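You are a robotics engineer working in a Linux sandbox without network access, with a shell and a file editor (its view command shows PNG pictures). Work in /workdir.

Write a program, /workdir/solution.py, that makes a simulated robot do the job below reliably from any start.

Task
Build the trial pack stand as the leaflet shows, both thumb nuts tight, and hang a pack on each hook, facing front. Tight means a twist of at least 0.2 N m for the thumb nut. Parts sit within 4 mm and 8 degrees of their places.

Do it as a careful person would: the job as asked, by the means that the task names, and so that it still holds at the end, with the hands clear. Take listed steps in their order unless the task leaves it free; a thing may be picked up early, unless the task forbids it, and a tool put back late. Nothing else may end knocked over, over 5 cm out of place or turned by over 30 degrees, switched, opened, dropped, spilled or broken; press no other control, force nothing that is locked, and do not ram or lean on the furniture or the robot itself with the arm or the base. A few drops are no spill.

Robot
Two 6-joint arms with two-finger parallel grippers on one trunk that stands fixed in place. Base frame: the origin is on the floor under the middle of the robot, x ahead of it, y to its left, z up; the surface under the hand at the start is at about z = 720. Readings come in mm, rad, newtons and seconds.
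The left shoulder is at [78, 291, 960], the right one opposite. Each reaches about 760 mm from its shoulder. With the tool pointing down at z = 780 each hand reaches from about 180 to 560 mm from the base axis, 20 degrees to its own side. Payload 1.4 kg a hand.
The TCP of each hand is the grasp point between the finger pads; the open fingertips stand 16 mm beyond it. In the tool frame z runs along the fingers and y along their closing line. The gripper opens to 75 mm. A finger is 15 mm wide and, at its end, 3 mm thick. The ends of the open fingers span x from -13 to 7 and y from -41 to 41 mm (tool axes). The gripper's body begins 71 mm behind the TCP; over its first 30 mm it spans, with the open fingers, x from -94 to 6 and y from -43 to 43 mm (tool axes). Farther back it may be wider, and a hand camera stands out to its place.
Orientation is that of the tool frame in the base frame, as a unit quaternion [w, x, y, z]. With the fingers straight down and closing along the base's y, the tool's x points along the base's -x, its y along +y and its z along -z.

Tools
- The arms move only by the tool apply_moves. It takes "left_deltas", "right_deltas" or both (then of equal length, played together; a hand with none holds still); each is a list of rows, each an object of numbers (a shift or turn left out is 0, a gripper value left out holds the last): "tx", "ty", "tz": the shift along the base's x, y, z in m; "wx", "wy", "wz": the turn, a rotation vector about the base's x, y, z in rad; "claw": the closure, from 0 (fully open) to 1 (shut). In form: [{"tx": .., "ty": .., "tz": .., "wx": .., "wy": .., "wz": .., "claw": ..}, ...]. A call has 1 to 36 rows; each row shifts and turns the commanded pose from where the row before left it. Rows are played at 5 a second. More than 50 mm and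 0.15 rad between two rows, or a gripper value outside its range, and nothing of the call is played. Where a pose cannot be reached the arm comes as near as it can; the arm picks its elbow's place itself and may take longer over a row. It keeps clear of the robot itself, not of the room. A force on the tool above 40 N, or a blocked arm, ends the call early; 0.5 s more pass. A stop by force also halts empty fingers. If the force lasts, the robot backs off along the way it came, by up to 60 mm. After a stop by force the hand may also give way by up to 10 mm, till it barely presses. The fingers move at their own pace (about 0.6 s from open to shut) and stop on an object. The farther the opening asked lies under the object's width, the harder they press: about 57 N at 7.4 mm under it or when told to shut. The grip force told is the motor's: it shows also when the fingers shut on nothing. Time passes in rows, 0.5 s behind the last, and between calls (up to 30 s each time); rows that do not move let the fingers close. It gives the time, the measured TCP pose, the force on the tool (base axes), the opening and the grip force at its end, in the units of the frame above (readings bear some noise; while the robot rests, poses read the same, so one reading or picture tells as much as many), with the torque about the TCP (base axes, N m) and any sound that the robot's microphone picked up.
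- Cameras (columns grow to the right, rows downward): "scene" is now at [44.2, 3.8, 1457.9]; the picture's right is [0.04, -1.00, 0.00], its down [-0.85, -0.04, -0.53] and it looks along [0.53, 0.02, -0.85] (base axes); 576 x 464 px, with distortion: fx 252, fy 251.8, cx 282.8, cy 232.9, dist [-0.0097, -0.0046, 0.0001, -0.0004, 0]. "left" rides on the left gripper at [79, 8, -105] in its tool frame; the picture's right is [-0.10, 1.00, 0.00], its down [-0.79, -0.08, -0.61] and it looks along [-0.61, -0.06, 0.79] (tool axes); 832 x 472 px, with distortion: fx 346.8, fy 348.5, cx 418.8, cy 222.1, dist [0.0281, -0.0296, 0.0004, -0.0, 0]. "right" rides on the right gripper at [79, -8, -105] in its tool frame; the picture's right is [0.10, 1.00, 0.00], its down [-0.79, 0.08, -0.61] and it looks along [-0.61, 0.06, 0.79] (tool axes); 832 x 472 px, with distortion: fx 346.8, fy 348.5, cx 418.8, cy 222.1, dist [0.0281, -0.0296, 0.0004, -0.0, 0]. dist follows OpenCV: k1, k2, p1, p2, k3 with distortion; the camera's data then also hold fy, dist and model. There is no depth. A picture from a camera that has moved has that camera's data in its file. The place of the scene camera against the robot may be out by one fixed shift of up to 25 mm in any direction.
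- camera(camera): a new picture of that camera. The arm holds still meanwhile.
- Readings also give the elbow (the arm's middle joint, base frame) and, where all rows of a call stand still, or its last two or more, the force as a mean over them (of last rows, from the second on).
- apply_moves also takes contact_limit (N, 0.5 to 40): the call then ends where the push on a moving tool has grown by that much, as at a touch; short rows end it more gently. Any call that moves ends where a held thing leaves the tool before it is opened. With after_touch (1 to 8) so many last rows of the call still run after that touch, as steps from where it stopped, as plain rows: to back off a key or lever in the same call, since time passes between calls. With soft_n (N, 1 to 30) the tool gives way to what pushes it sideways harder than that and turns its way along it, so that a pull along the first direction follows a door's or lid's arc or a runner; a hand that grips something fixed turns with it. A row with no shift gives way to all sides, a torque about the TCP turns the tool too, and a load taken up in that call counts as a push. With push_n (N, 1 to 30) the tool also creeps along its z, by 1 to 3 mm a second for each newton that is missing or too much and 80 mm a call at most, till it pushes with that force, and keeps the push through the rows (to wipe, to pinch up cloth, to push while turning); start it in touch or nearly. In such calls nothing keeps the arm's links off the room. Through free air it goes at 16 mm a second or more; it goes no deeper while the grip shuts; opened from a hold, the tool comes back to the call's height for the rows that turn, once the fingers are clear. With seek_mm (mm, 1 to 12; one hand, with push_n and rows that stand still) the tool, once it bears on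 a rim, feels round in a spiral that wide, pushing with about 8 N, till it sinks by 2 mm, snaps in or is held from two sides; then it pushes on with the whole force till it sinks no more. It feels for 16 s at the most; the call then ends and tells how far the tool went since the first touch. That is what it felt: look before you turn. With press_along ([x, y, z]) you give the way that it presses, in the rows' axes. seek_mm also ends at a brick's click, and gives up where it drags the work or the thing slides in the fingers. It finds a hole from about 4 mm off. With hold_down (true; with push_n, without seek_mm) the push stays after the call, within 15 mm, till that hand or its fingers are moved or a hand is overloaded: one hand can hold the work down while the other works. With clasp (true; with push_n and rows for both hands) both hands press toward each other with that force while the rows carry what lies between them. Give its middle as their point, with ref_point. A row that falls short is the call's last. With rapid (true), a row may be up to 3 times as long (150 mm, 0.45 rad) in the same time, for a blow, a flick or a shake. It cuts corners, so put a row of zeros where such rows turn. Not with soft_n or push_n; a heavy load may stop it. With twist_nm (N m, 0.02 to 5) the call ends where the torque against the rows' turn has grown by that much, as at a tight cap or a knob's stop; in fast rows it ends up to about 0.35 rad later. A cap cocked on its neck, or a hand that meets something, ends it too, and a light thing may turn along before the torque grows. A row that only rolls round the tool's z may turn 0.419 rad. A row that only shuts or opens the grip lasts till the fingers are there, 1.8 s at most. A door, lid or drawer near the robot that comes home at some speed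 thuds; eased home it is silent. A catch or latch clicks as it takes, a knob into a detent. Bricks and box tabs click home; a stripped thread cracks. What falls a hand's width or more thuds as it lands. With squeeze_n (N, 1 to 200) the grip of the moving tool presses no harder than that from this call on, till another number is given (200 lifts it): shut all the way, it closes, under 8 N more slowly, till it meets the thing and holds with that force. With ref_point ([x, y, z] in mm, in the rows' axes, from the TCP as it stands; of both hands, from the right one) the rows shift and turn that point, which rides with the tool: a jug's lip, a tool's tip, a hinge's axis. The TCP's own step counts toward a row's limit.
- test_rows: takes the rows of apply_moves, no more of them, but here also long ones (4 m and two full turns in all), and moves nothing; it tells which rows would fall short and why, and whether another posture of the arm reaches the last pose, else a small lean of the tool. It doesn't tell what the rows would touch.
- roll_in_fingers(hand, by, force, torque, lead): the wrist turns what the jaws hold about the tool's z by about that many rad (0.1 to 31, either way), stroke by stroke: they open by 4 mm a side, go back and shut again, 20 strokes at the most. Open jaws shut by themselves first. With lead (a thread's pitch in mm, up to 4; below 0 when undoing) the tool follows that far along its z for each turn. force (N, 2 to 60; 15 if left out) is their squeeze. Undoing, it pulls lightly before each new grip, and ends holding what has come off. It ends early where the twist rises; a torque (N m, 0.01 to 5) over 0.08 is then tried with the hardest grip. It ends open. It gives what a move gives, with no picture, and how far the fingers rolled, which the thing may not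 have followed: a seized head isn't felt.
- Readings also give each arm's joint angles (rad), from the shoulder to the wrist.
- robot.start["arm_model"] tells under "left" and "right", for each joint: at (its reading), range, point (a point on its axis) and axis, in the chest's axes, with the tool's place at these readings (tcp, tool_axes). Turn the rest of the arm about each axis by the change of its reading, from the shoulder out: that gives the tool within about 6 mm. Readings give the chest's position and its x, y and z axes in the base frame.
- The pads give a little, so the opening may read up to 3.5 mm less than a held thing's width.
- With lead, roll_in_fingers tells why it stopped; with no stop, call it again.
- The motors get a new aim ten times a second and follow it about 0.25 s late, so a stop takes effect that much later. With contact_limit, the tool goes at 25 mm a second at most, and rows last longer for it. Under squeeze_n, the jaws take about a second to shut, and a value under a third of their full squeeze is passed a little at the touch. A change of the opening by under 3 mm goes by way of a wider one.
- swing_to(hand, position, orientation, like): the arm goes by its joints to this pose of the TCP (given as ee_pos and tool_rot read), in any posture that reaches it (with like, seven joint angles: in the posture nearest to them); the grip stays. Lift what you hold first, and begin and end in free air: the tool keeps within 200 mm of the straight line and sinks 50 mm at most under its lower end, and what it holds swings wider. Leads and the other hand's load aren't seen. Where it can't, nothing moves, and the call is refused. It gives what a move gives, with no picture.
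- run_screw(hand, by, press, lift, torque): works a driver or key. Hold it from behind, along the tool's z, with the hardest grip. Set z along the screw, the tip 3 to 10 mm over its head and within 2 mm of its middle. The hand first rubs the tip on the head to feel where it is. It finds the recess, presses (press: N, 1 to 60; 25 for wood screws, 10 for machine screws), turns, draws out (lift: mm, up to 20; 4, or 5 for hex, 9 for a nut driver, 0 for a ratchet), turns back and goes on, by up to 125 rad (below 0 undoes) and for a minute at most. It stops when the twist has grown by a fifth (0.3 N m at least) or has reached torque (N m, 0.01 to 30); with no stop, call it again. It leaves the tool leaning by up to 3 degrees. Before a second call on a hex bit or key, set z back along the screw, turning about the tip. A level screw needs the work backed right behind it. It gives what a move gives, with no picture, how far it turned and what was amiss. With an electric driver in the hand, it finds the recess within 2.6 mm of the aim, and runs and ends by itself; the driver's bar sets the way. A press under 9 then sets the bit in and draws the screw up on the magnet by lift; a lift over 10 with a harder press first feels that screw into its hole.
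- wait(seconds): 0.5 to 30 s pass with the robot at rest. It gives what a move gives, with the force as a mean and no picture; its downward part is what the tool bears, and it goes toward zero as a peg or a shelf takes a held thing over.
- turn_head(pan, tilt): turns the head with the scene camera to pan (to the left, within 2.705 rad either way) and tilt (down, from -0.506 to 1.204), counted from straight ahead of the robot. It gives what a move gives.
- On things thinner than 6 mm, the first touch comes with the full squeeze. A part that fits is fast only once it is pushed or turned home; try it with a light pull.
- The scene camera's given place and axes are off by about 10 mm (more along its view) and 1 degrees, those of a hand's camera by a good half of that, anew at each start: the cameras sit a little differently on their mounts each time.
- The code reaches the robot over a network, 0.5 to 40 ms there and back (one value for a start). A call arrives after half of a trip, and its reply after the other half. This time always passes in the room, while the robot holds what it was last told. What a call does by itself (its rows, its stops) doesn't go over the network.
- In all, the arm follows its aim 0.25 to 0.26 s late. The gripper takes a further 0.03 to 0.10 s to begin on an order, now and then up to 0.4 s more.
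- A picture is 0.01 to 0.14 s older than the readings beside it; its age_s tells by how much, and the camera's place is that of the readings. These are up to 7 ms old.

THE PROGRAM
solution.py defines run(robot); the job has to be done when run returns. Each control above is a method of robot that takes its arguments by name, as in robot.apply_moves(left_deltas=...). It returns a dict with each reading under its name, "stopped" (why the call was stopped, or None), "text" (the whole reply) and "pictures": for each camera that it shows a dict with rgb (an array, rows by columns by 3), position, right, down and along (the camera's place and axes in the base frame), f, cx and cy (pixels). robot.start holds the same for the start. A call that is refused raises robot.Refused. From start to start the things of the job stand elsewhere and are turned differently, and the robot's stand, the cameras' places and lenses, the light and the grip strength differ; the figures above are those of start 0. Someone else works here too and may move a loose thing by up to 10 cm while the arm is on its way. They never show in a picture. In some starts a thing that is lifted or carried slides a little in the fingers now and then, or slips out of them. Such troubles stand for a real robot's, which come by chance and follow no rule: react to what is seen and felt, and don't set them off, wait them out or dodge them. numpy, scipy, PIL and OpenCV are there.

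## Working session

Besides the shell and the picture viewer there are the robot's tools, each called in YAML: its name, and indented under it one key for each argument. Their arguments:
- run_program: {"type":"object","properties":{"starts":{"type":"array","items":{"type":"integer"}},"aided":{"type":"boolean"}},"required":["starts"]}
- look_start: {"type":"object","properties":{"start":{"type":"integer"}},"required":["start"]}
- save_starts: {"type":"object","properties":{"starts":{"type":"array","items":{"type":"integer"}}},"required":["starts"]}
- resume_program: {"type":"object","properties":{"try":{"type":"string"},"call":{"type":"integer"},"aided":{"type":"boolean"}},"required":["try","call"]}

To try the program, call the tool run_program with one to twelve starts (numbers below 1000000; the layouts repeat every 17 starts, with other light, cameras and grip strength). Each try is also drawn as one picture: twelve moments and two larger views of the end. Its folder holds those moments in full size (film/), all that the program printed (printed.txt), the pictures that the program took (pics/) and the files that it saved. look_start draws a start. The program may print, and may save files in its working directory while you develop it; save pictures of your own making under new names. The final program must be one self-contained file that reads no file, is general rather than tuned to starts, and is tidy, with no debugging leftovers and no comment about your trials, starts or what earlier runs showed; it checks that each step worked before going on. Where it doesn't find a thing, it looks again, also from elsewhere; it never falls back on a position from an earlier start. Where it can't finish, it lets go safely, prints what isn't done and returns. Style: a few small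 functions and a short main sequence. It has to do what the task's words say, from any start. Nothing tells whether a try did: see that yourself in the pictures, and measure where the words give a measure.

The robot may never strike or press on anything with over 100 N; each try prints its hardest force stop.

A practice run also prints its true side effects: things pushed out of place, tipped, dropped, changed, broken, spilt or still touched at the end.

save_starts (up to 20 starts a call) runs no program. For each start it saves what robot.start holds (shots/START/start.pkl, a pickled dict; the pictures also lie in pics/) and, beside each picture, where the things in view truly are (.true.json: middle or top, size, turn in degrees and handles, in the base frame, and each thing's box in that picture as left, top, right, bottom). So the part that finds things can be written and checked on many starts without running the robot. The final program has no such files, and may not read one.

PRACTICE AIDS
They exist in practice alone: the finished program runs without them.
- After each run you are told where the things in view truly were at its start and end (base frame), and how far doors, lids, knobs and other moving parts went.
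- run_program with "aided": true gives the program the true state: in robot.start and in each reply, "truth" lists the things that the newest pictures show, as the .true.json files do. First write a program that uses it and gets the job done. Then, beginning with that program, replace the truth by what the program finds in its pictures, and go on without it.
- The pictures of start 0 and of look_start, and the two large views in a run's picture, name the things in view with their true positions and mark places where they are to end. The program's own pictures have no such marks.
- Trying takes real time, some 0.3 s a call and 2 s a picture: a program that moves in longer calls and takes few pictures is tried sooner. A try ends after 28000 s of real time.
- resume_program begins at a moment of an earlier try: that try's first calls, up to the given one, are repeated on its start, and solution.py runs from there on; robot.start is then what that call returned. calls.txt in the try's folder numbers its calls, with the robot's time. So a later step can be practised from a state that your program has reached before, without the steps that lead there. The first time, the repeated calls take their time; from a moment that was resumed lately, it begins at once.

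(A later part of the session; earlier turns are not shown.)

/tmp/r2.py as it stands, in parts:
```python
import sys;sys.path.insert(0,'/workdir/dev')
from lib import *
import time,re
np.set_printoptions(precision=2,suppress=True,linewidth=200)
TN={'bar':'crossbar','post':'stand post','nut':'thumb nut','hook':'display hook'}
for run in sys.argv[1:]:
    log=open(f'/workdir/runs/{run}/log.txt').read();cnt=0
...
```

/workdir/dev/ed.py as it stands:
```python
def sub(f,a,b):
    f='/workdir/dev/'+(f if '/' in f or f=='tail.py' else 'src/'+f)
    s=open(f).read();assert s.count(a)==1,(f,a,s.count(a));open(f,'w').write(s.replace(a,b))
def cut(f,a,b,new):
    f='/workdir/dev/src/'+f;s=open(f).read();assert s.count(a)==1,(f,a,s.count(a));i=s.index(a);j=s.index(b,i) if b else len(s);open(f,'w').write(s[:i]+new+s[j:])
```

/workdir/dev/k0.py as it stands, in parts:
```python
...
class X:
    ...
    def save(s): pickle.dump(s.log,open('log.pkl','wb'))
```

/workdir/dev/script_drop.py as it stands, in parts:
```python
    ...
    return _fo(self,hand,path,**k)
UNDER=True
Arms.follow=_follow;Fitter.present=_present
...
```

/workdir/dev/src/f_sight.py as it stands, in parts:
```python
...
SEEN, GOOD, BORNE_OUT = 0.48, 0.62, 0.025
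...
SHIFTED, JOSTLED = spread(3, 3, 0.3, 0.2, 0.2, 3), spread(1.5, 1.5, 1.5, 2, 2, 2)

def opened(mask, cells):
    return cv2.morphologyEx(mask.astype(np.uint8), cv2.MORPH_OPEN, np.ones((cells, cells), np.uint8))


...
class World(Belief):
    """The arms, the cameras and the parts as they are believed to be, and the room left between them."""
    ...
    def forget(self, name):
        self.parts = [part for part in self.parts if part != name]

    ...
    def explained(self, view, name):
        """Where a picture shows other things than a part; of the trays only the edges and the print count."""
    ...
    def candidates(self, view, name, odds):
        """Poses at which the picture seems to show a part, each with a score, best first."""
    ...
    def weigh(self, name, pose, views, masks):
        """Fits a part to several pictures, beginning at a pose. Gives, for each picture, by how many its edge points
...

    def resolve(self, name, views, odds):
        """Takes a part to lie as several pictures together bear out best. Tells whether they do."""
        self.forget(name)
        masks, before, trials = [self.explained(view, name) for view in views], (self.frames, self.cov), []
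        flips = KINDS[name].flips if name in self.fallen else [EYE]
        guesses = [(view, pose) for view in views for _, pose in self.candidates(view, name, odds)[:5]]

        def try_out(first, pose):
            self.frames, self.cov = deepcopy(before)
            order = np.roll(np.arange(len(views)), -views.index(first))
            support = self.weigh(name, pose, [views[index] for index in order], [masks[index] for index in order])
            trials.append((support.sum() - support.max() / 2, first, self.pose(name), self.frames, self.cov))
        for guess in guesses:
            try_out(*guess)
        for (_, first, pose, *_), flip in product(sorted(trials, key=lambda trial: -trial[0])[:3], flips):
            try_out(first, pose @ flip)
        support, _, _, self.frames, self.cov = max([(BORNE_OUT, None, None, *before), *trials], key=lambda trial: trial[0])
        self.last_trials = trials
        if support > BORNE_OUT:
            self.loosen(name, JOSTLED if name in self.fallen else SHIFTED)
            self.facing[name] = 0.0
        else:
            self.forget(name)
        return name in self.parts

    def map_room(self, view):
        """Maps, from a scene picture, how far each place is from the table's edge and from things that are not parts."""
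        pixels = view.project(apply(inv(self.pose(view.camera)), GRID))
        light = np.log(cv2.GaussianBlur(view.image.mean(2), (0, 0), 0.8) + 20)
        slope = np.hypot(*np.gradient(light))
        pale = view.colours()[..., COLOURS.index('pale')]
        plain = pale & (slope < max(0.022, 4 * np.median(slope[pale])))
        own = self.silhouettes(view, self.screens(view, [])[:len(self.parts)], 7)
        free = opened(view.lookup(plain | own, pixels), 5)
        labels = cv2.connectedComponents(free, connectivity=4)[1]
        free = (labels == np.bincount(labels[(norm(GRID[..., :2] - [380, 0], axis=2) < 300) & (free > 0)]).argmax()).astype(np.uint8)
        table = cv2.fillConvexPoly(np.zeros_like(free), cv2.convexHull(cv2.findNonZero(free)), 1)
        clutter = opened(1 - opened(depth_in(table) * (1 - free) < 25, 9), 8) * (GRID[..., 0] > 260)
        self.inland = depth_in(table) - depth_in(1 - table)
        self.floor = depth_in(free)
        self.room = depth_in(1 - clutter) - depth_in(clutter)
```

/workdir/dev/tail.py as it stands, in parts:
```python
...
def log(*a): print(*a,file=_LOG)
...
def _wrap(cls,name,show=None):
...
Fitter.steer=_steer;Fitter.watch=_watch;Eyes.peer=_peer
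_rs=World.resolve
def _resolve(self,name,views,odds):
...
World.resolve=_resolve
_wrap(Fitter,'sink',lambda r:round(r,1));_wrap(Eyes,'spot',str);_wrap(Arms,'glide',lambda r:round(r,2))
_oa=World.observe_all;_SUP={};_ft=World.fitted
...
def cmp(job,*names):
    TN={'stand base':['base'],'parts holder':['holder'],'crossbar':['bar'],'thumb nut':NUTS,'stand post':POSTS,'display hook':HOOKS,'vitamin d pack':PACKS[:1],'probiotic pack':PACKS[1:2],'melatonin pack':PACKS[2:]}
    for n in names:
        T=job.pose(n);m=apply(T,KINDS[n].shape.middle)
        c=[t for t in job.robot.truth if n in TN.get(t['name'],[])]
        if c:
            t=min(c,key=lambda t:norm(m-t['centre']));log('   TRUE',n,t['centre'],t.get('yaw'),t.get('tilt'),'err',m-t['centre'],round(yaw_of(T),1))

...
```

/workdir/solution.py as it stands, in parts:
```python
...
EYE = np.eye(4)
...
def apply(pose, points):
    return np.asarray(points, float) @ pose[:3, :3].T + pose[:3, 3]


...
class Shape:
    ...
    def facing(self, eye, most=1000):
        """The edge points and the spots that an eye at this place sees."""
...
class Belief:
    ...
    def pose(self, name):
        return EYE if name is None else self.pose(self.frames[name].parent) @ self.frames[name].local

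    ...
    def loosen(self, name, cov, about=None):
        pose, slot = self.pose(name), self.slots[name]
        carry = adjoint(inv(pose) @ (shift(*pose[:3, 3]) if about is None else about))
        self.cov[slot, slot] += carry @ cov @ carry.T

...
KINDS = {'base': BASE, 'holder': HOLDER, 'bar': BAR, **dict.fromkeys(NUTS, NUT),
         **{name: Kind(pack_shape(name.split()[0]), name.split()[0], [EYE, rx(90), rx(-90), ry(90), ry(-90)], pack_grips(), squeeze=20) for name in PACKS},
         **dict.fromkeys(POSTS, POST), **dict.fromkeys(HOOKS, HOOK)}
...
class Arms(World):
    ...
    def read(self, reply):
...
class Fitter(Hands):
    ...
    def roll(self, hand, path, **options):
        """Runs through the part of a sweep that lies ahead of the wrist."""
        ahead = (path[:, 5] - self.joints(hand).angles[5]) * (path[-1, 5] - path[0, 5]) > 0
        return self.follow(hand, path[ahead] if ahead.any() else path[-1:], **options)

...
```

```bash
cd /workdir/dev; cat src/g_arms.py
```

```text
# ---------------------------------------------------------------- moving the arms

OTHER = {'left': 'right', 'right': 'left'}
WOBBLE = spread(0.8, 0.8, 0.8, 0.25, 0.25, 0.25)
JOINT_REACH = np.array([400, 450, 350, 240, 170, 120])
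LEEWAY = 0.05
TUCKED = np.array([0, -0.3, 1.9, 1.35, 0, 0])


def read_angles(reply, hand):
    angles = np.delete(reply[hand + '_joint angles'], 2) - [0, 0, 0, 0, np.pi / 2, 0]
    pose = forward(hand, angles * np.where([1, 0, 0, 0, 1, 1], -SIDE[hand], 1))
    pose[:3, 3] = reply[hand + '_ee_pos']
    return inverse(hand, pose)


def aimed_at(point, yaw, pitch, back=0.0):
    """The pose of a tool that points at a point from some way back."""
    return shift(*point) @ rz(yaw) @ ry(-pitch) @ DOWN @ shift(0, 0, -back)


def size(step, lever=100.0):
    return np.hypot(norm(step[:3]), lever * norm(step[3:]))


def row(step):
    return dict(zip(('tx', 'ty', 'tz', 'wx', 'wy', 'wz'), map(float, np.r_[step[:3] / 1000, step[3:]])))


def line(corners, pace):
    """Joint angles along straight lines through some corners, about pace mm apart."""
    path = []
    for start, end in zip(corners, corners[1:]):
        count = int(np.ceil(norm((end - start) * JOINT_REACH) / pace))
        path += list(np.linspace(start, end, count + 1)[1:])
    return path


def roundabout(start, end, free):
    """A path of free joint angles, found by growing trees from both ends and then cutting corners; or None."""
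    trees = [[start]], [[end]]
    for round_ in range(150):
        aim, tips = CHANCE.normal(start + CHANCE.uniform() * (end - start) - [0, 0.2, 0, 0, 0, 0], 0.35), [None, None]
        for side in (round_ % 2, 1 - round_ % 2):
            branch = min(trees[side], key=lambda branch: norm((branch[-1] - aim) * JOINT_REACH))
            for angles in takewhile(free, line([branch[-1], aim], 28)):
                trees[side].append(branch := branch + [angles])
            aim, tips[side] = branch[-1], branch
        if np.allclose(tips[0][-1], tips[1][-1]):
            path = tips[0] + tips[1][-2::-1] if len(tips[1]) > 1 else tips[0]
            for _ in range(25):
                first, last = np.sort(CHANCE.choice(len(path), 2, replace=False))
                if all(map(free, CHANCE.permutation(cut := line([path[first], path[last]], 28)))):
                    path[first + 1:last + 1] = cut
            return path[1:]


class Arms(World):
    """Moves the arms between the things on the table. Poses given to it are true ones, not read ones."""

    def __init__(self, robot):
        super().__init__()
        self.robot, self.reply, self.setbacks = robot, robot.start, 0
        for hand in SIDE:
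            self.add(hand + ' joints', Joints(hand, read_angles(self.reply, hand)), Joints.PRIOR)
            self.add(hand, Frame(hand + ' joints', EYE), WOBBLE)
            self.openings[hand] = self.reply[hand + '_width']

    def joints(self, hand):
        return self.frames[hand + ' joints']

    def reading(self, hand):
        return forward(hand, self.joints(hand).angles)

    def angles_for(self, hand, tool):
        return self.joints(hand).reading_for(tool @ inv(self.frames[hand].local))

    def strain(self, hand, tools):
        """A cost that grows toward the joints' limits and as the arm is stretched, which makes it unsteady."""
        angles = self.joints(hand).reading_for(tools)
        slack, bend = leeway(angles), np.clip(angles[..., 2] - ELBOW_BEND, 0.1, np.pi / 2)
        return np.where(slack > LEEWAY, 0.1 / np.maximum(slack, LEEWAY) + 2 / np.sin(bend) - 2, np.inf)

    def whims(self, count):
        """Random costs that vary the choices when a step is tried again."""
        return CHANCE.uniform(0, min(2, 0.7 * self.setbacks), count)

    def held(self, hand):
        return next((part for part in self.parts if self.frames[part].parent == hand), None)

    def read(self, reply):
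        self.reply = reply
        for hand in SIDE:
            joints, angles = self.joints(hand), read_angles(reply, hand)
            kept = np.exp(-norm((angles - joints.angles) * JOINT_REACH) / 200)
            joints.angles, self.openings[hand] = angles, reply[hand + '_width']
            joints.correct(0)
            self.fade(hand, kept, WOBBLE)
        return reply['stopped']

    def play(self, hand, steps, opening=None, pace=45.0, **options):
        """Shifts and turns the commanded pose step by step; the fingers move at the end. Tells why it was stopped."""
        rows = []
        for step in np.array(steps, float):
            count = int(max(norm(step[:3]) / pace, norm(step[3:]) / 0.145)) + 1
            rows += [row(step / count)] * count
        if opening is not None:
            rows[-3:] = [{**each, 'claw': 1 - opening / 75} for each in rows[-3:]]
        for first in range(0, len(rows), 36):
            if self.read(self.robot.apply_moves(**{hand + '_deltas': rows[first:first + 36]}, **options)):
                return self.reply['stopped']

    def meets_robot(self, hand, steps):
        return 'would meet' in self.robot.test_rows(**{hand + '_deltas': [row(step) for step in steps]})['text']

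    def steps(self, hand, path):
        poses = [self.reading(hand)] + [forward(hand, angles) for angles in path]
        return [between(*pair) for pair in zip(poses, poses[1:])]

    def follow(self, hand, path, **options):
        """Runs through some joint angles."""
        return self.play(hand, self.steps(hand, path), **options)

    def miss(self, hand, goal):
        return between(self.reading(hand), forward(hand, self.angles_for(hand, goal)))

    def glide(self, hand, goal, leg=20.0, tolerance=0.8, rounds=5, **options):
        """Goes straight to a pose, making up for friction and sag by the readings after each leg."""
        start = self.pose(hand)
        way = between(start, goal)
        for part in np.linspace(0, 1, int(size(way) / leg) + 2)[1:]:
            if part < 1 or size(way) > tolerance:
                self.insist(self.play(hand, [self.miss(hand, stepped(start, part * way))], **options))
        for _ in range(rounds):
            if size(self.miss(hand, goal)) < tolerance:
                break
            self.insist(self.play(hand, [0.7 * self.miss(hand, goal)], **options))
        return size(self.miss(hand, goal))

    @staticmethod
    def insist(stopped):
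        if stopped:
            raise Setback(f'the arm was stopped: {stopped}')

    def jaws(self, hand, opening, **options):
        self.play(hand, np.zeros((2, 6)), opening, **options)

    def bodies(self, hand, opening=None):
        """What moves with a hand: shapes and their poses in the tool's frame."""
        back = inv(self.pose(hand))
        return ([(gripper_shape(round(max(opening or 0, self.openings[hand]))), EYE)]
                + [(KINDS[name].shape, back @ self.pose(name)) for name in self.family(hand)[1:]])

    def obstacles(self, *skip):
        """The shapes and poses of all things but these and what rides on them."""
        skip = [name for thing in skip for name in self.family(thing)]
        return ([(KINDS[name].shape, self.pose(name)) for name in self.parts if name not in skip] + [(DECK, EYE)]
                + [(gripper_shape(round(self.openings[hand])), self.pose(hand)) for hand in SIDE if hand not in skip])

    def headroom(self, points):
        """How far points are from things that are not parts. Those are taken to be tall, and taller toward their middle."""
        room = on_map(self.room, points)
        return np.maximum(room, (points[:, 2] - TABLE - 100 + 1.5 * np.minimum(room, 0)) / 1.5)

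    def clearance(self, bodies, tool, obstacles, limit=30.0, table=True):
        for shape, offset in bodies:
            dots = apply(tool @ offset, shape.dots)
            limit = min(limit, dots[:, 2].min() - TABLE if table else limit, self.headroom(dots).min())
            for other, where in obstacles:
                limit = gap(shape, tool @ offset, other, where, limit) if limit > 0 else limit
        return limit

    def arm_room(self, hand, angles, obstacles, others=()):
        """The clearance of an arm above its hand from things, and of all of it from the other arm at some angles."""
        balls, radii, arm = limbs(hand, angles), BALLS[:, 4], slice(2, 8)
        limit = min(40, (self.headroom(balls) - 0.7 * radii)[arm].min())
        for other in others:
            limit = min(limit, (norm(balls[:, None] - limbs(OTHER[hand], other), axis=2) - radii[:, None] - radii).min() - 5)
        for shape, pose in obstacles:
            limit = shape.distance(apply(inv(pose), balls[arm]), limit, radii[arm])
        return limit

    def room_at(self, hand, angles, bodies, obstacles, others=()):
        """The clearance of a whole arm at some angles."""
        limit = self.arm_room(hand, angles, obstacles, [self.joints(OTHER[hand]).angles, *others])
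        return self.clearance(bodies, self.joints(hand).true_pose(angles), obstacles, limit)

    def route(self, hand, end, opening):
        """Joint angles that lead to the end clear of all things: directly, over a raised way or round about.
        A load is kept over the table."""
        start, bodies, obstacles = self.joints(hand).angles, self.bodies(hand, opening), self.obstacles(hand)
        clear = lambda angles: self.room_at(hand, angles, bodies, obstacles)
        tucked = lambda angles, share: angles + share * (TUCKED - angles) * [0, 1, 1, 1, 0, 0]
        inland = lambda angles: on_map(self.inland, forward(hand, angles)[:3, 3])
        ends = [(angles, clear(angles) - 3) for angles in (start, end)]
        if self.arm_room(hand, end, obstacles) < 0:
            raise Blocked('there is no room for the arm')

        def raised(angles, height):
            higher = inverse(hand, shift(0, 0, height) @ forward(hand, angles))
            return higher if leeway(higher) > LEEWAY else angles - [0, height / 400, 0, 0, 0, 0]

        def safe(angles, margin):
            needed = min(margin, *(room + 0.15 * norm((angles - near) * JOINT_REACH) for near, room in ends))
            astray = self.held(hand) and margin > 10 and inland(angles) < min(100, inland(start), inland(end)) - 20
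            return not astray and leeway(angles) > min(0, leeway(start)) and clear(angles) >= needed

        ways = [[]] + [[raised(start, up), raised(end, down)] for up, down in
                       sorted(product((0, 50, 110, 180), repeat=2), key=sum)[1:]]
        ways += [[tucked(raised(start, up), share), tucked(raised(end, up), share)] for share, up in product((0.5, 1), (0, 60))]
        for margin in (38, 22, 10):
            for way in ways:
                path = line([start, *way, end], 28)
                if all(safe(angles, margin) for angles in CHANCE.permutation(path)):
                    return path
            if margin < 30 and (path := roundabout(start, end, lambda angles: safe(angles, margin))):
                return path
        raise Blocked('there is no free way for the arm')

    def travel(self, hand, goal, opening=None):
        """Goes to a pose in free air."""
        end = self.angles_for(hand, goal)
        if leeway(end) < 0:
            raise Blocked('a pose is out of reach')
        load = self.held(hand)
        path = self.route(hand, end, opening) or [end]
        if self.meets_robot(hand, self.steps(hand, path[::-1][::1 + len(path) // 20][::-1])):
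            raise Blocked('the robot is in its own way')
        self.insist(self.follow(hand, path if load else path[::-1][::2][::-1], opening=opening))
        if size(self.miss(hand, goal)) > 40:
            raise Setback('the arm fell short')

    def give_way(self, hand):
        """Takes a hand away from the other arm if it has got close to it."""
        bodies, obstacles = self.bodies(hand), self.obstacles(hand)
        room = lambda way: self.room_at(hand, inverse(hand, shift(*way) @ self.reading(hand)), bodies, obstacles)
        if self.arm_room(hand, self.joints(hand).angles, [], [self.joints(OTHER[hand]).angles]) < 25:
            way = max(20 * unit(np.array(list(product((-1, 0, 1), repeat=3)))), key=lambda way: room(way) + room(2 * way))
            self.play(hand, [np.r_[2 * way, 0, 0, 0]], pace=15)

    def park(self, *hands):
        for hand in hands:
            goal = shift(60, 300 * SIDE[hand]) @ rz(70 * SIDE[hand]) @ aimed_at((220, 0, 1000), 0, 5)
            if size(self.miss(hand, goal)) > 50:
                self.travel(hand, goal)
```

```bash
cd /workdir/dev; python3 - <<'E'
from ed import sub, cut
cut('src/f_sight.py','    def resolve(self, name, views, odds):','    def map_room',
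'''    def trials(self, name, views, odds):
        """Ways in which a part may lie, the one that several pictures bear out best first."""
        masks, before, trials = [self.explained(view, name) for view in views], (self.frames, self.cov), []
        flips = KINDS[name].flips if name in self.fallen else [EYE]
        guesses = [(view, pose) for view in views for _, pose in self.candidates(view, name, odds)[:5]]

        def try_out(first, pose):
            self.frames, self.cov = deepcopy(before)
            order = np.roll(np.arange(len(views)), -views.index(first))
            support = self.weigh(name, pose, [views[index] for index in order], [masks[index] for index in order])
            trials.append(Trial(support.sum() - support.max() / 2, first, self.pose(name), (self.frames, self.cov)))
            trials.sort(key=lambda trial: -trial.support)
        for guess in guesses:
            try_out(*guess)
        for trial, flip in product(trials[:3], flips):
            try_out(trial.view, trial.pose @ flip)
        self.frames, self.cov = before
        return trials

    def resolve(self, name, views, odds):
        """Takes a part to lie as several pictures together bear out best. Tells whether they do."""
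        self.forget(name)
        trials = self.trials(name, views, odds)
        if not trials or trials[0].support < BORNE_OUT:
            self.forget(name)
            return False
        self.frames, self.cov = trials[0].belief
        self.loosen(name, JOSTLED if name in self.fallen else SHIFTED)
        self.facing[name] = 0.0
        return True

''')
sub('src/f_sight.py',"\n\ndef opened(mask","\nTrial = namedtuple('Trial', 'support view pose belief')\n\n\ndef opened(mask")
cut('tail.py','_rs=World.resolve','_wrap(Fitter,\'sink\'',
'''_rs=World.resolve;_tr=World.trials;_T=[]
def _trials(self,*a): _T[:]=_tr(self,*a);return list(_T)
def _resolve(self,name,views,odds):
    r=_rs(self,name,views,odds);T=_T
    log('   RESOLVE',name,len(views),r,*(['%.3f'%T[0][0],apply(T[0][2],KINDS[name].shape.middle),T[0][2][:3,2]*10] if T else []))
    if r and len(views)>1: cmp(self,name)
    return r
World.resolve=_resolve;World.trials=_trials
''')
E
sed -n 1,14p src/f_sight.py; cat mk.sh; sed -i 's/^UNDER=True/UNDER=False/' script_drop.py
python3 - <<'E'
import re
for f in ('/tmp/r1.py','/tmp/r2.py'):
    s=open(f).read()
    if '_tr=' not in s:
        s=s.replace('from lib import *','from lib import *\n_tr=World.trials\ndef _t(self,*a):\n    self.last_trials=_tr(self,*a);return self.last_trials\nWorld.trials=_t')
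    open(f,'w').write(s)
E
timeout 300 python3 /tmp/r2.py 048_start11 050_start24; cat src/*.py > ../solution.py; python3 -m pyflakes ../solution.py 2>&1 | head
```

```text
# ---------------------------------------------------------------- seeing the table

CELL = 5.0
GRID = np.stack(np.meshgrid(np.arange(150, 900, CELL), np.arange(-650, 650, CELL), [TABLE], indexing='ij'), -1)[:, :, 0]
SEEN, GOOD, BORNE_OUT = 0.48, 0.62, 0.025
TRAYS = {'base': PLATE, 'holder': 10.0}
SHIFTED, JOSTLED = spread(3, 3, 0.3, 0.2, 0.2, 3), spread(1.5, 1.5, 1.5, 2, 2, 2)


def opened(mask, cells):
    return cv2.morphologyEx(mask.astype(np.uint8), cv2.MORPH_OPEN, np.ones((cells, cells), np.uint8))


def depth_in(mask):
#!/bin/sh
cd /workdir/dev; cat src/*.py tail.py > /workdir/solution.py; python -m py_compile /workdir/solution.py
python3.13: No module named pyflakesTraceback (most recent call last):
  File "<stdin>", line 2, in <module>
  File "/workdir/dev/ed.py", line 5, in cut
    f='/workdir/dev/src/'+f;s=open(f).read();assert s.count(a)==1,(f,a,s.count(a));i=s.index(a);j=s.index(b,i) if b else len(s);open(f,'w').write(s[:i]+new+s[j:])
                              ~~~~^^^
FileNotFoundError: [Errno 2] No such file or directory: '/workdir/dev/src/src/f_sight.py'
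Traceback (most recent call last):
  File "/tmp/r2.py", line 3, in <module>
    _tr=World.trials
        ^^^^^^^^^^^^
AttributeError: type object 'World' has no attribute 'trials'. Did you mean: 'trays'?
```

```bash
cd /workdir/dev; cat ed.py; python3 - <<'E'
from ed import sub, cut
cut('f_sight.py','    def resolve(self, name, views, odds):','    def map_room',
'''    def trials(self, name, views, odds):
        """Ways in which a part may lie, the one that several pictures bear out best first."""
        masks, before, trials = [self.explained(view, name) for view in views], (self.frames, self.cov), []
        flips = KINDS[name].flips if name in self.fallen else [EYE]
        guesses = [(view, pose) for view in views for _, pose in self.candidates(view, name, odds)[:5]]

        def try_out(first, pose):
            self.frames, self.cov = deepcopy(before)
            order = np.roll(np.arange(len(views)), -views.index(first))
            support = self.weigh(name, pose, [views[index] for index in order], [masks[index] for index in order])
            trials.append(Trial(support.sum() - support.max() / 2, first, self.pose(name), (self.frames, self.cov)))
            trials.sort(key=lambda trial: -trial.support)
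        for guess in guesses:
            try_out(*guess)
        for trial, flip in product(trials[:3], flips):
            try_out(trial.view, trial.pose @ flip)
        self.frames, self.cov = before
        return trials

    def resolve(self, name, views, odds):
        """Takes a part to lie as several pictures together bear out best. Tells whether they do."""
        self.forget(name)
        trials = self.trials(name, views, odds)
        if not trials or trials[0].support < BORNE_OUT:
            self.forget(name)
            return False
        self.frames, self.cov = trials[0].belief
        self.loosen(name, JOSTLED if name in self.fallen else SHIFTED)
        self.facing[name] = 0.0
        return True

''')
sub('f_sight.py',"\n\n\ndef opened(mask","\n\nTrial = namedtuple('Trial', 'support view pose belief')\n\n\ndef opened(mask")
cut('../tail.py','_rs=World.resolve','_wrap(Fitter,\'sink\'',
'''_rs=World.resolve;_tr=World.trials;_T=[]
def _trials(self,*a): _T[:]=_tr(self,*a);return list(_T)
def _resolve(self,name,views,odds):
    r=_rs(self,name,views,odds);T=_T
    log('   RESOLVE',name,len(views),r,*(['%.3f'%T[0][0],apply(T[0][2],KINDS[name].shape.middle),T[0][2][:3,2]*10] if T else []))
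    if r and len(views)>1: cmp(self,name)
    return r
World.resolve=_resolve;World.trials=_trials
''')
E
timeout 300 python3 /tmp/r2.py 048_start11 050_start24; cat src/*.py > ../solution.py; python3 -m py_compile ../solution.py; grep -n "open(\|pickle\|/workdir" ../solution.py
```

```text
def sub(f,a,b):
    f='/workdir/dev/'+(f if '/' in f or f=='tail.py' else 'src/'+f)
    s=open(f).read();assert s.count(a)==1,(f,a,s.count(a));open(f,'w').write(s.replace(a,b))
def cut(f,a,b,new):
    f='/workdir/dev/src/'+f;s=open(f).read();assert s.count(a)==1,(f,a,s.count(a));i=s.index(a);j=s.index(b,i) if b else len(s);open(f,'w').write(s[:i]+new+s[j:])
start11 37 second hook True 5s 0.033 [ 404. -289.  738.] err [ 1. -2. -2.]
start11 40 second hook True 5s 0.032 [ 404. -289.  739.] err [ 1. -2. -1.]
start24 34 first hook True 4s 0.053 [346. -82. 728.] err [-1.  1.  1.]
start24 37 first hook True 4s 0.029 [560. -57. 727.] err [213.  26.  -0.]
```

run_program:
  starts: [58,60]

```text
start 58: the program ran to its end; ended at 785 s after 591 calls; force stops 0; side effects: none; picture: runs/052_start58/film.png
truly, at the start (base frame, mm): stand base middle [420.0, 123.0, 739.0], turned 80.0 degrees; stand post middle [471.0, -107.0, 809.0], turned -66.0 degrees; stand post middle [504.0, -179.0, 809.0], turned -66.0 degrees; crossbar middle [274.0, 142.0, 731.0], turned -81.0 degrees; display hook middle [347.0, -83.0, 727.0], turned -141.0 degrees; vitamin d pack middle [391.0, 462.0, 767.0], turned -15.0 degrees; display hook middle [402.0, -182.0, 755.0], turned -66.0 degrees; probiotic pack middle [196.0, 243.0, 767.0], turned -45.0 degrees; display hook middle [424.0, -229.0, 755.0], turned -66.0 degrees; melatonin pack middle [426.0, 312.0, 767.0], turned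 -94.0 degrees; thumb nut middle [205.0, 139.0, 728.0], turned -4.0 degrees; thumb nut middle [249.0, -34.0, 728.0], turned -143.0 degrees; parts holder middle [433.0, -168.0, 742.0], turned -66.0 degrees; ginkgo bottle middle [355.0, -340.0, 761.0], turned -90.0 degrees; biotin bottle middle [255.0, -340.0, 758.0], turned -105.0 degrees; leaflet middle [658.0, 26.0, 853.0], turned -89.0 degrees
truly, at the end (base frame, mm): stand base middle [410.0, 84.0, 739.0], turned -107.0 degrees; stand post middle [474.0, 192.0, 807.0], turned -17.0 degrees; stand post middle [403.0, -41.0, 807.0], turned -17.0 degrees; crossbar middle [438.0, 76.0, 869.0], turned -107.0 degrees; display hook middle [287.0, 463.0, 730.0], turned 94.0 degrees; vitamin d pack middle [391.0, 462.0, 767.0], turned -15.0 degrees; display hook middle [402.0, -182.0, 755.0], turned -66.0 degrees; probiotic pack middle [196.0, 243.0, 767.0], turned -45.0 degrees; display hook middle [424.0, -229.0, 755.0], turned -66.0 degrees; melatonin pack middle [290.0, -75.0, 767.0], turned -174.0 degrees; thumb nut middle [344.0, 367.0, 728.0], turned 73.0 degrees; thumb nut middle [249.0, -34.0, 728.0], turned -143.0 degrees; magnesium bottle middle [225.0, -425.0, 764.0], turned -80.0 degrees; brown carton left bottom flap middle [245.0, -580.0, 728.0], turned to 0.0 degrees (shut 90.0, open 0.0); turmeric bottle middle [315.0, -425.0, 763.0], turned -65.0 degrees; brown carton front bottom flap middle [241.0, -610.0, 722.0], turned to 0.0 degrees (shut 90.0, open 0.0)
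truly, parts that move: brown carton left bottom flap turns from 90 (shut) to 0 (open) degrees: 0 at the start, 0 to 0 on the way, 0 at the end; brown carton front bottom flap turns from 90 (shut) to 0 (open) degrees: 0 at the start, 0 to 0 on the way, 0 at the end
Setback: the first nut cannot be turned where the base stands.
Setback: the first nut cannot be turned where the base stands.
Setback: the first nut cannot be turned where the base stands.
Setback: the first nut cannot be turned where the base stands.
Setback: the first nut cannot be turned where the base stands.
Setback: the first nut cannot be turned where the base stands.
Setback: the first nut cannot be turned where the base stands.
Not done: first nut, second nut, first hook, second hook, third hook, orange pack, green pack, blue pack.

start 60: the program ran to its end; ended at 1824 s after 1116 calls; force stops 0; side effects: hooks nut on the floor; picture: runs/052_start60/film.png
truly, at the start (base frame, mm): stand base middle [544.0, 116.0, 739.0], turned -102.0 degrees; stand post middle [522.0, -89.0, 809.0], turned -79.0 degrees; stand post middle [537.0, -168.0, 809.0], turned -79.0 degrees; crossbar middle [315.0, 39.0, 731.0], turned -81.0 degrees; display hook middle [395.0, -65.0, 731.0], turned 40.0 degrees; vitamin d pack middle [263.0, 409.0, 767.0], turned -119.0 degrees; display hook middle [437.0, -146.0, 755.0], turned -79.0 degrees; probiotic pack middle [305.0, 240.0, 767.0], turned -90.0 degrees; display hook middle [447.0, -197.0, 755.0], turned -79.0 degrees; melatonin pack middle [373.0, 319.0, 767.0], turned 48.0 degrees; thumb nut middle [240.0, 327.0, 728.0], turned -22.0 degrees; thumb nut middle [243.0, 115.0, 728.0], turned 99.0 degrees; turmeric bottle middle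 [365.0, -425.0, 763.0], turned -65.0 degrees; cranberry bottle middle [455.0, -425.0, 762.0], turned -98.0 degrees; magnesium bottle middle [275.0, -425.0, 764.0], turned -80.0 degrees; ginkgo bottle middle [405.0, -340.0, 761.0], turned -90.0 degrees
truly, at the end (base frame, mm): stand base middle [409.0, 99.0, 739.0], turned -108.0 degrees; stand post middle [475.0, 205.0, 807.0], turned -20.0 degrees; stand post middle [399.0, -26.0, 807.0], turned -20.0 degrees; crossbar middle [437.0, 90.0, 869.0], turned -108.0 degrees; display hook middle [291.0, 183.0, 730.0], turned -121.0 degrees; vitamin d pack middle [263.0, 409.0, 767.0], turned -119.0 degrees; display hook middle [437.0, -146.0, 755.0], turned -79.0 degrees; probiotic pack middle [305.0, 240.0, 767.0], turned -90.0 degrees; display hook middle [447.0, -197.0, 755.0], turned -79.0 degrees; melatonin pack middle [373.0, 319.0, 767.0], turned 48.0 degrees; thumb nut middle [475.0, 205.0, 886.0], turned 146.0 degrees; magnesium bottle middle [275.0, -425.0, 764.0], turned -80.0 degrees; brown carton left bottom flap middle [295.0, -580.0, 728.0], turned to 0.0 degrees (shut 90.0, open 0.0); brown carton front bottom flap middle [291.0, -610.0, 722.0], turned to 0.0 degrees (shut 90.0, open 0.0); biotin bottle middle [305.0, -340.0, 758.0], turned -105.0 degrees; turmeric bottle middle [365.0, -425.0, 763.0], turned -65.0 degrees
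truly, parts that move: brown carton left bottom flap turns from 90 (shut) to 0 (open) degrees: 0 at the start, 0 to 0 on the way, 0 at the end; brown carton front bottom flap turns from 90 (shut) to 0 (open) degrees: 0 at the start, 0 to 0 on the way, 0 at the end
The first nut is tight: it bears 0.36 N m.
Setback: the fingers did not close on the second nut as they should.
Setback: the fingers did not close on the second nut as they should.
Setback: the second nut cannot be found.
Setback: the second nut cannot be found.
Setback: the second nut cannot be found.
Setback: the second nut cannot be found.
Setback: the second nut cannot be found.
Not done: second nut, first hook, second hook, third hook, orange pack, green pack, blue pack.
```

View /workdir/runs/052_start58/film.png

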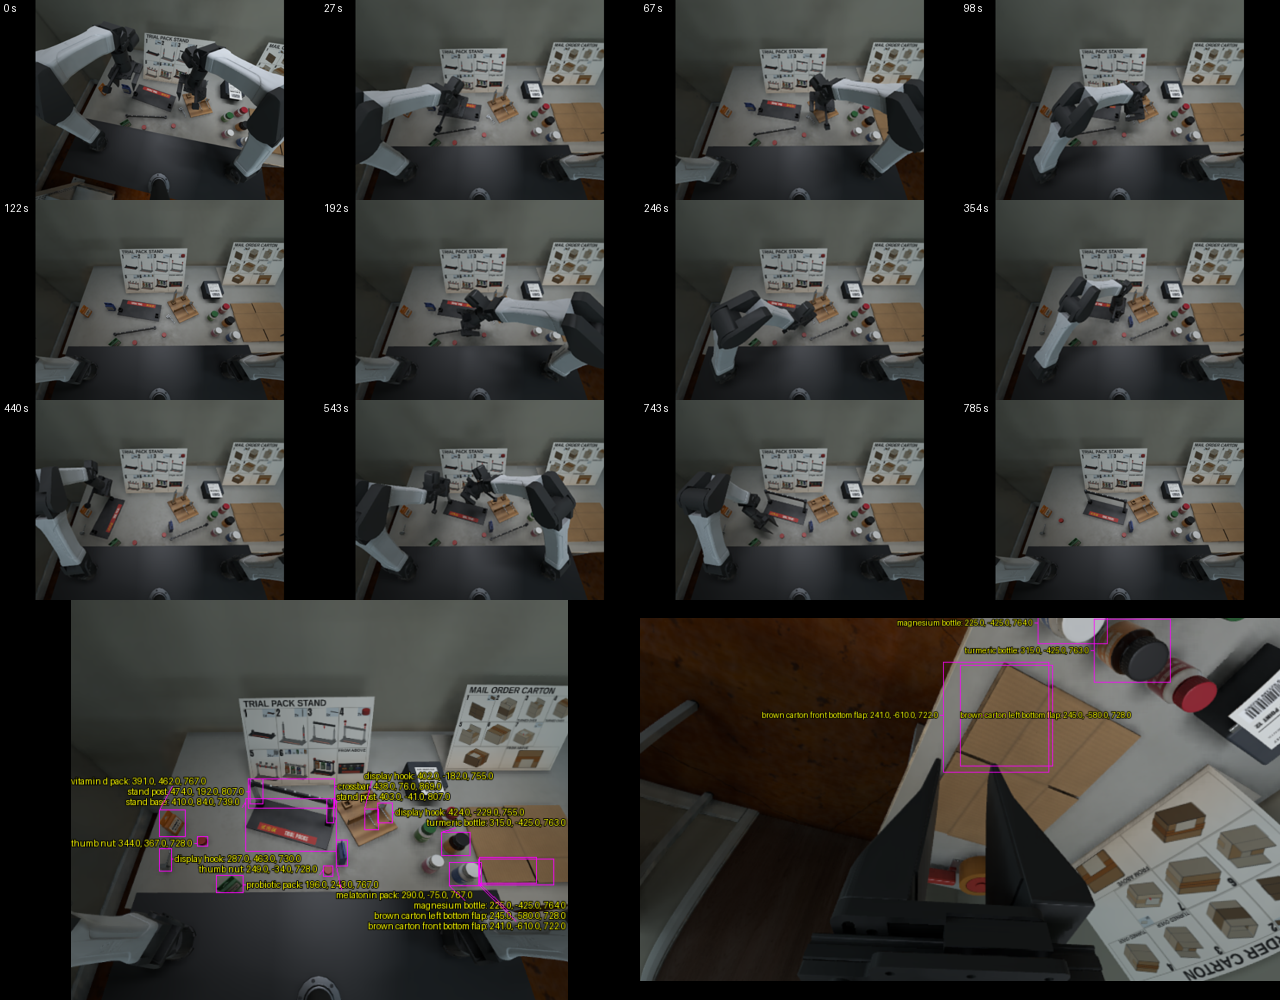

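View /workdir/runs/052_start60/film.png

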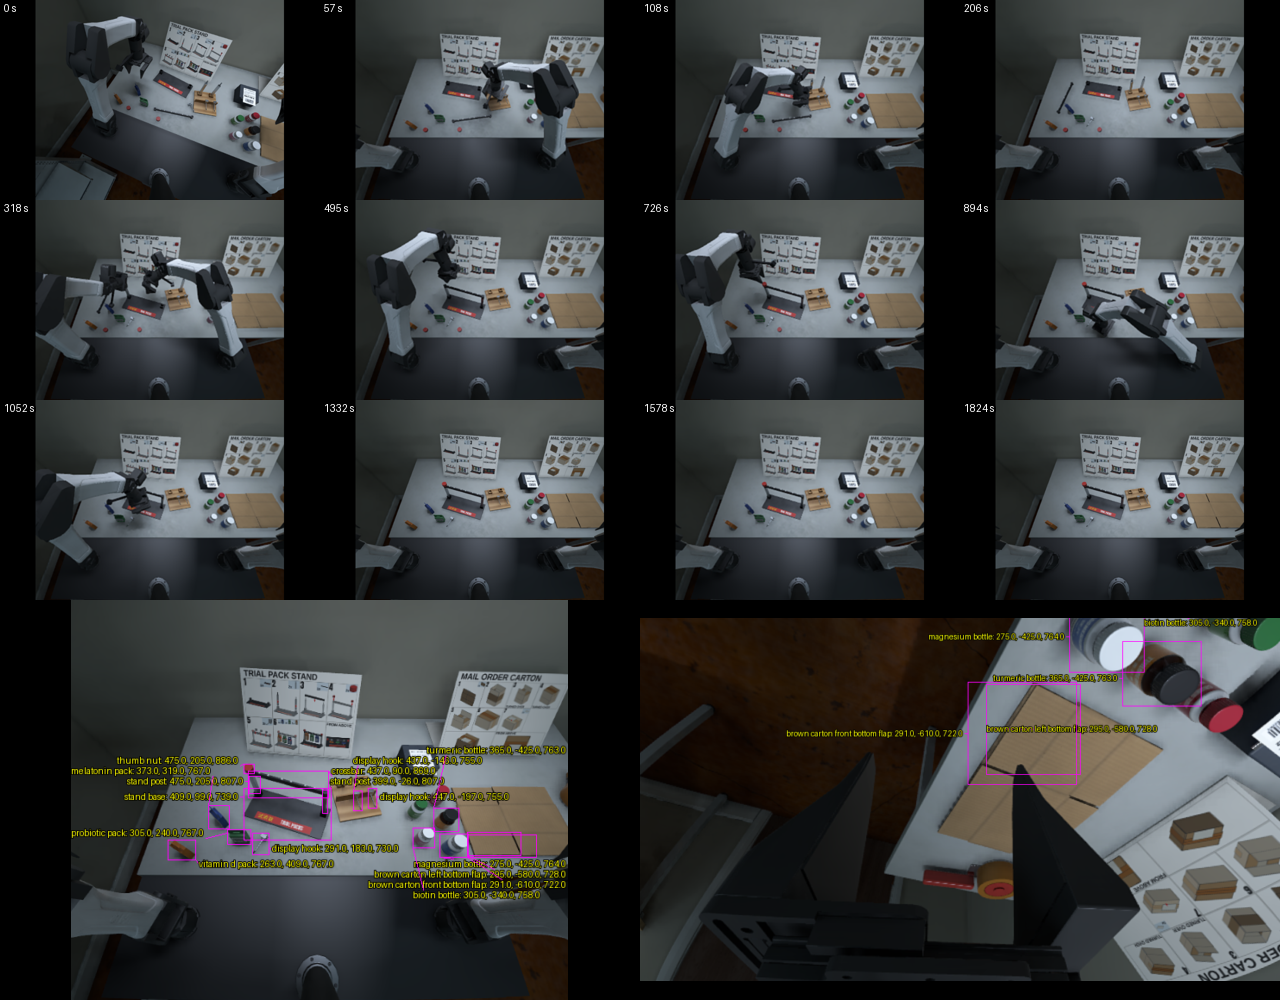

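```bash
cd /workdir/runs/052_start60; ls; ls pics | wc -l; ls pics | head -5; ls film; sed -n 1,6p calls.txt; wc -l calls.txt
```

```text
calls.txt
film
film.png
pics
printed.txt
solution.py
526
000_left.json
000_left.png
000_right.json
000_right.png
000_scene.json
00_0s.png
01_57s.png
02_108s.png
03_206s.png
04_318s.png
05_495s.png
06_726s.png
07_894s.png
08_1052s.png
09_1332s.png
10_1578s.png
11_1824s.png
1 0.0 s camera
2 0.1 s camera
3 0.2 s test_rows
4 2.8 s apply_moves
5 2.8 s test_rows
6 6.5 s apply_moves
1116 calls.txt
```

```bash
cd /workdir/runs/052_start60; awk '$2>760 && $2<960' calls.txt | awk '{printf "%s:%s:%s ", $1,$2,substr($4,1,3)}'; echo; ls pics | sed -n '300,420p' | grep png | tr '\n' ' '; cat pics/150_*.json | head -40; cat /workdir/dev/mont.py; grep -n CHANCE /workdir/dev/src/a_geo.py
```

```text
550:764.2:app 551:764.2:cam 552:764.8:tes 553:771.0:app 554:771.0:cam 555:771.1:cam 556:771.7:tes 557:772.4:app 558:772.4:cam 559:772.8:cam 560:773.2:tes 561:773.9:app 562:774.6:app 563:775.4:app 564:776.1:app 565:776.8:app 566:777.5:app 567:777.6:cam 568:777.7:cam 569:778.8:app 570:779.5:app 571:780.2:app 572:781.0:app 573:781.7:app 574:781.7:cam 575:782.0:tes 576:787.9:app 577:796.2:app 578:797.0:app 579:798.5:app 580:805.0:app 581:805.0:cam 582:806.1:app 583:807.3:app 584:808.4:app 585:809.5:app 586:809.6:tes 587:817.5:app 588:818.2:app 589:818.3:tes 590:821.8:app 591:821.8:cam 592:822.2:tes 593:825.7:app 594:825.8:tes 595:831.1:app 596:831.1:cam 597:831.6:tes 598:834.6:app 599:834.6:cam 600:835.4:tes 601:837.0:app 602:837.0:cam 603:837.3:tes 604:839.8:app 605:839.8:cam 606:840.3:tes 607:841.6:app 608:841.6:cam 609:843.3:tes 610:848.8:app 611:848.9:tes 612:856.0:app 613:856.0:cam 614:856.3:tes 615:861.0:app 616:861.0:cam 617:861.6:tes 618:865.7:app 619:866.0:tes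 620:873.7:app 621:874.9:app 622:874.9:cam 623:883.7:tes 624:885.6:app 625:885.6:cam 626:887.4:app 627:888.6:app 628:888.7:cam 629:890.0:app 630:891.1:app 631:892.0:app 632:892.7:app 633:893.5:app 634:894.2:app 635:894.9:app 636:896.5:app 637:897.3:app 638:898.0:app 639:898.7:app 640:898.7:cam 641:900.8:tes 642:904.7:app 643:904.7:cam 644:905.4:tes 645:911.3:app 646:911.3:cam 647:911.5:cam 648:912.2:tes 649:913.0:app 650:913.0:cam 651:913.1:cam 652:913.7:tes 653:914.4:app 654:915.1:app 655:915.9:app 656:916.6:app 657:917.3:app 658:918.0:app 659:918.7:app 660:918.8:cam 661:918.9:cam 662:920.1:app 663:920.8:app 664:921.6:app 665:922.3:app 666:923.0:app 667:923.0:cam 668:923.3:cam 669:923.7:tes 670:929.7:app 671:939.8:app 672:940.5:app 673:942.0:app 674:948.4:app 675:948.4:cam 676:949.8:app 677:950.5:app 678:951.8:app 679:953.0:app 680:954.1:app 681:954.2:tes 
463_left.png 467_left.png 472_right.png 475_right.png 478_right.png 487_right.png 488_left.png 494_right.png 502_left.png 510_left.png 516_left.png 523_left.png 530_left.png 537_left.png 543_left.png 551_left.png 557_left.png 563_left.png 575_left.png 581_right.png 584_right.png 592_right.png 595_right.png 598_left.png 602_left.png 603_right.png 606_left.png 607_right.png 615_left.png 616_right.png 622_left.png 629_right.png 640_left.png 645_right.png 648_right.png 651_right.png 654_right.png 657_right.png 663_left.png 666_left.png 672_right.png 675_right.png 678_right.png 691_right.png 694_right.png 697_left.png 698_right.png 701_left.png 702_right.png 711_left.png 712_right.png 718_left.png 719_right.png 727_right.png 738_left.png 743_right.png 746_right.png 749_right.png 752_right.png 755_right.png 759_scene.png import sys
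from PIL import Image, ImageDraw
import numpy as np
# mont.py cols scale files...   (hand pictures turned 180)
cols=int(sys.argv[1]); sc=float(sys.argv[2]); fs=sys.argv[3:]
ims=[]
for f in fs:
    im=Image.open(f).convert('RGB')
    if im.size==(832,472): im=im.rotate(180)
    a=np.asarray(im).astype(float)
    a=255*np.clip(a/np.percentile(a,99.5),0,1)**0.75
    im=Image.fromarray(a.astype(np.uint8))
    im=im.resize((int(im.width*sc),int(im.height*sc)),Image.LANCZOS)
    ImageDraw.Draw(im).text((3,3),'/'.join(f.split('/')[-3:]),fill=(255,255,0))
    ims.append(im)
w=max(i.width for i in ims);h=max(i.height for i in ims)
W=Image.new('RGB',(w*cols,h*((len(ims)+cols-1)//cols)))
for i,im in enumerate(ims): W.paste(im,((i%cols)*w,(i//cols)*h))
W.save('/tmp/a.png')
24:CHANCE = np.random.default_rng(0)cat: 'pics/150_*.json': No such file or directory
```

```bash
cd /workdir/runs/052_start60/pics; python3 /workdir/dev/mont.py 4 0.48 645_right.png 648_right.png 651_right.png 654_right.png 657_right.png 663_left.png 666_left.png 672_right.png 675_right.png 678_right.png 691_right.png 694_right.png 697_left.png 698_right.png 701_left.png 702_right.png 711_left.png 712_right.png 718_left.png 719_right.png 727_right.png 738_left.png 743_right.png 746_right.png
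```

```text
(no output)
```

View /tmp/a.png

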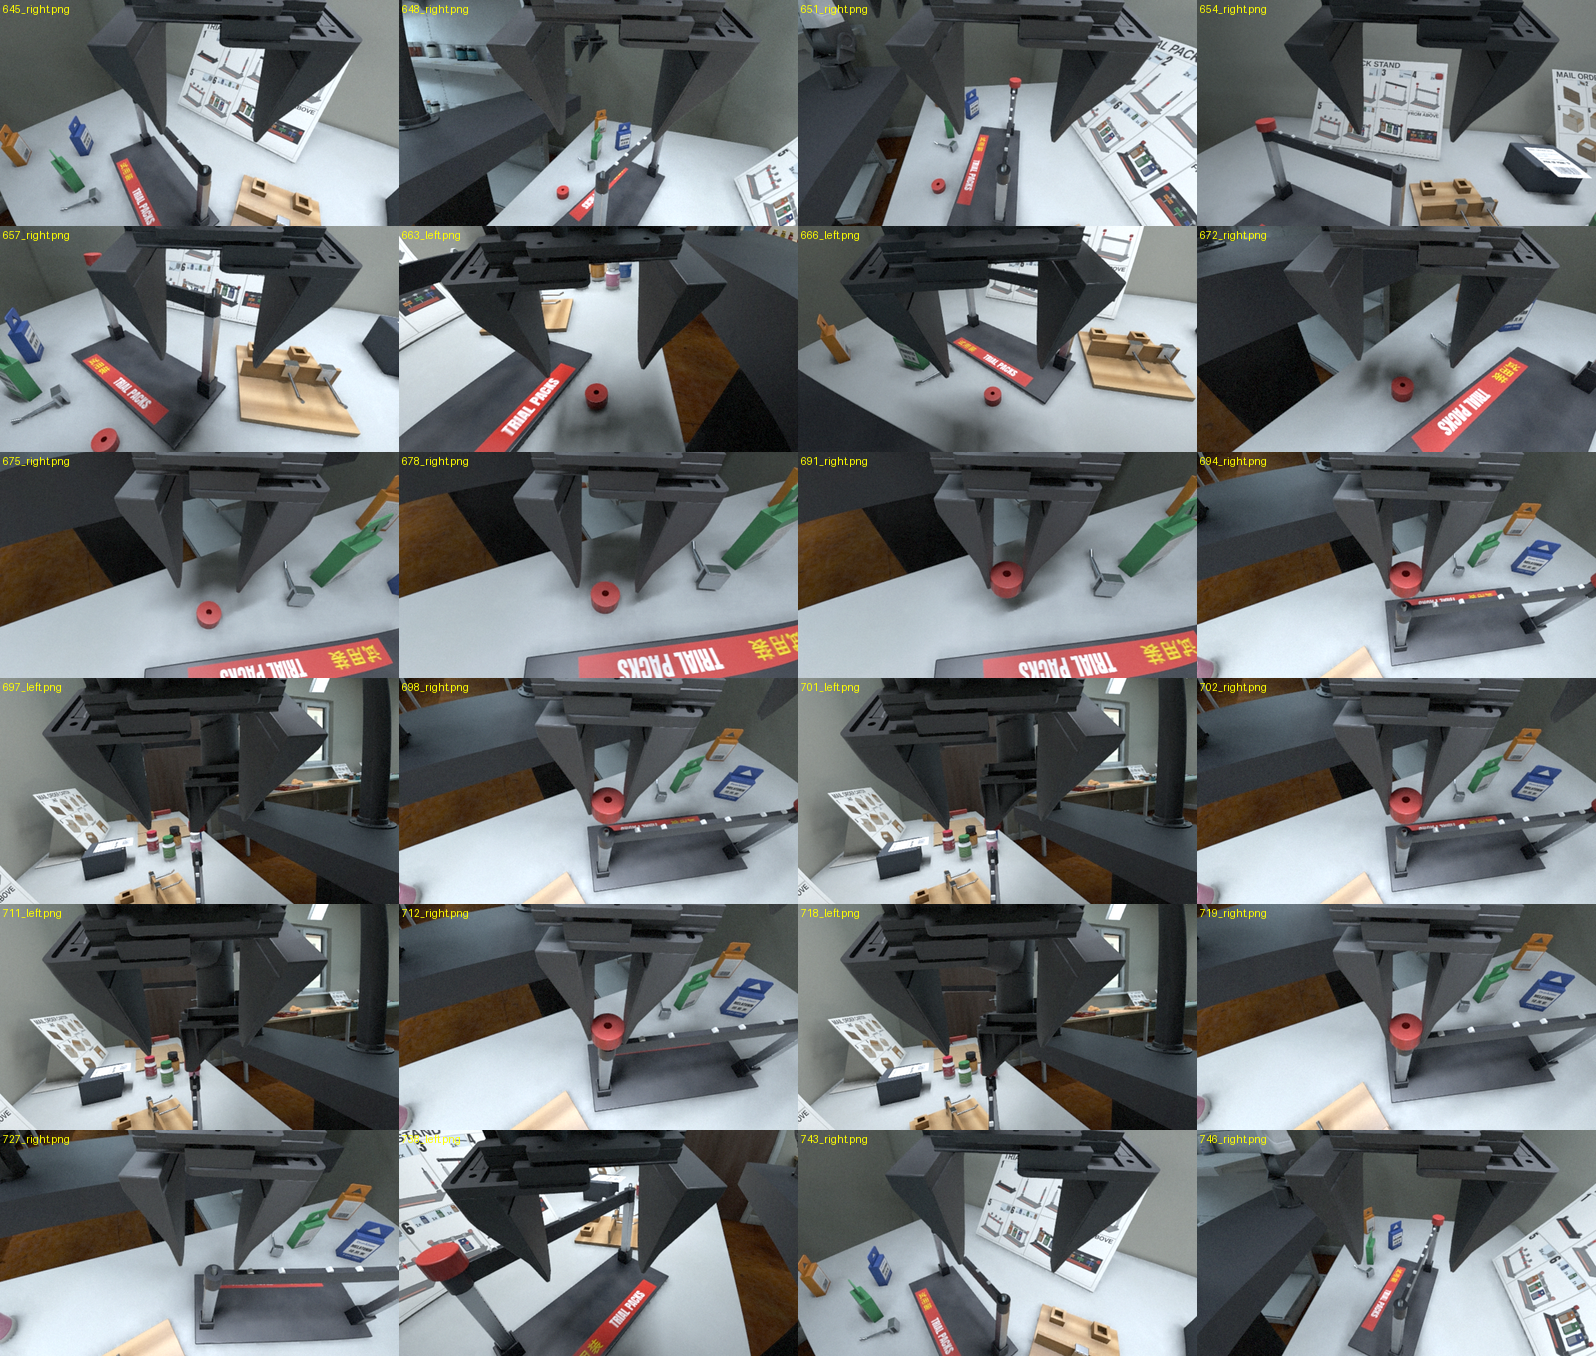

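```bash
cd /workdir/runs/052_start60/pics; python3 - <<'E'
from PIL import Image
import numpy as np
fs='592_right 595_right 598_left 602_left 603_right 606_left 607_right 615_left 616_right 622_left 629_right 640_left'.split()
W=Image.new('RGB',(4*400,3*400))
from PIL import ImageDraw
for i,f in enumerate(fs):
    im=Image.open(f+'.png').convert('RGB').rotate(180)
    a=np.asarray(im).astype(float);a=255*np.clip(a/np.percentile(a,99.5),0,1)**0.7
    im=Image.fromarray(a.astype(np.uint8)).crop((300,200,560,460)).resize((400,400),Image.LANCZOS)
    ImageDraw.Draw(im).text((3,3),f,fill=(255,255,0));W.paste(im,(i%4*400,i//4*400))
W.save('/tmp/a.png')
E
```

```text
(no output)
```

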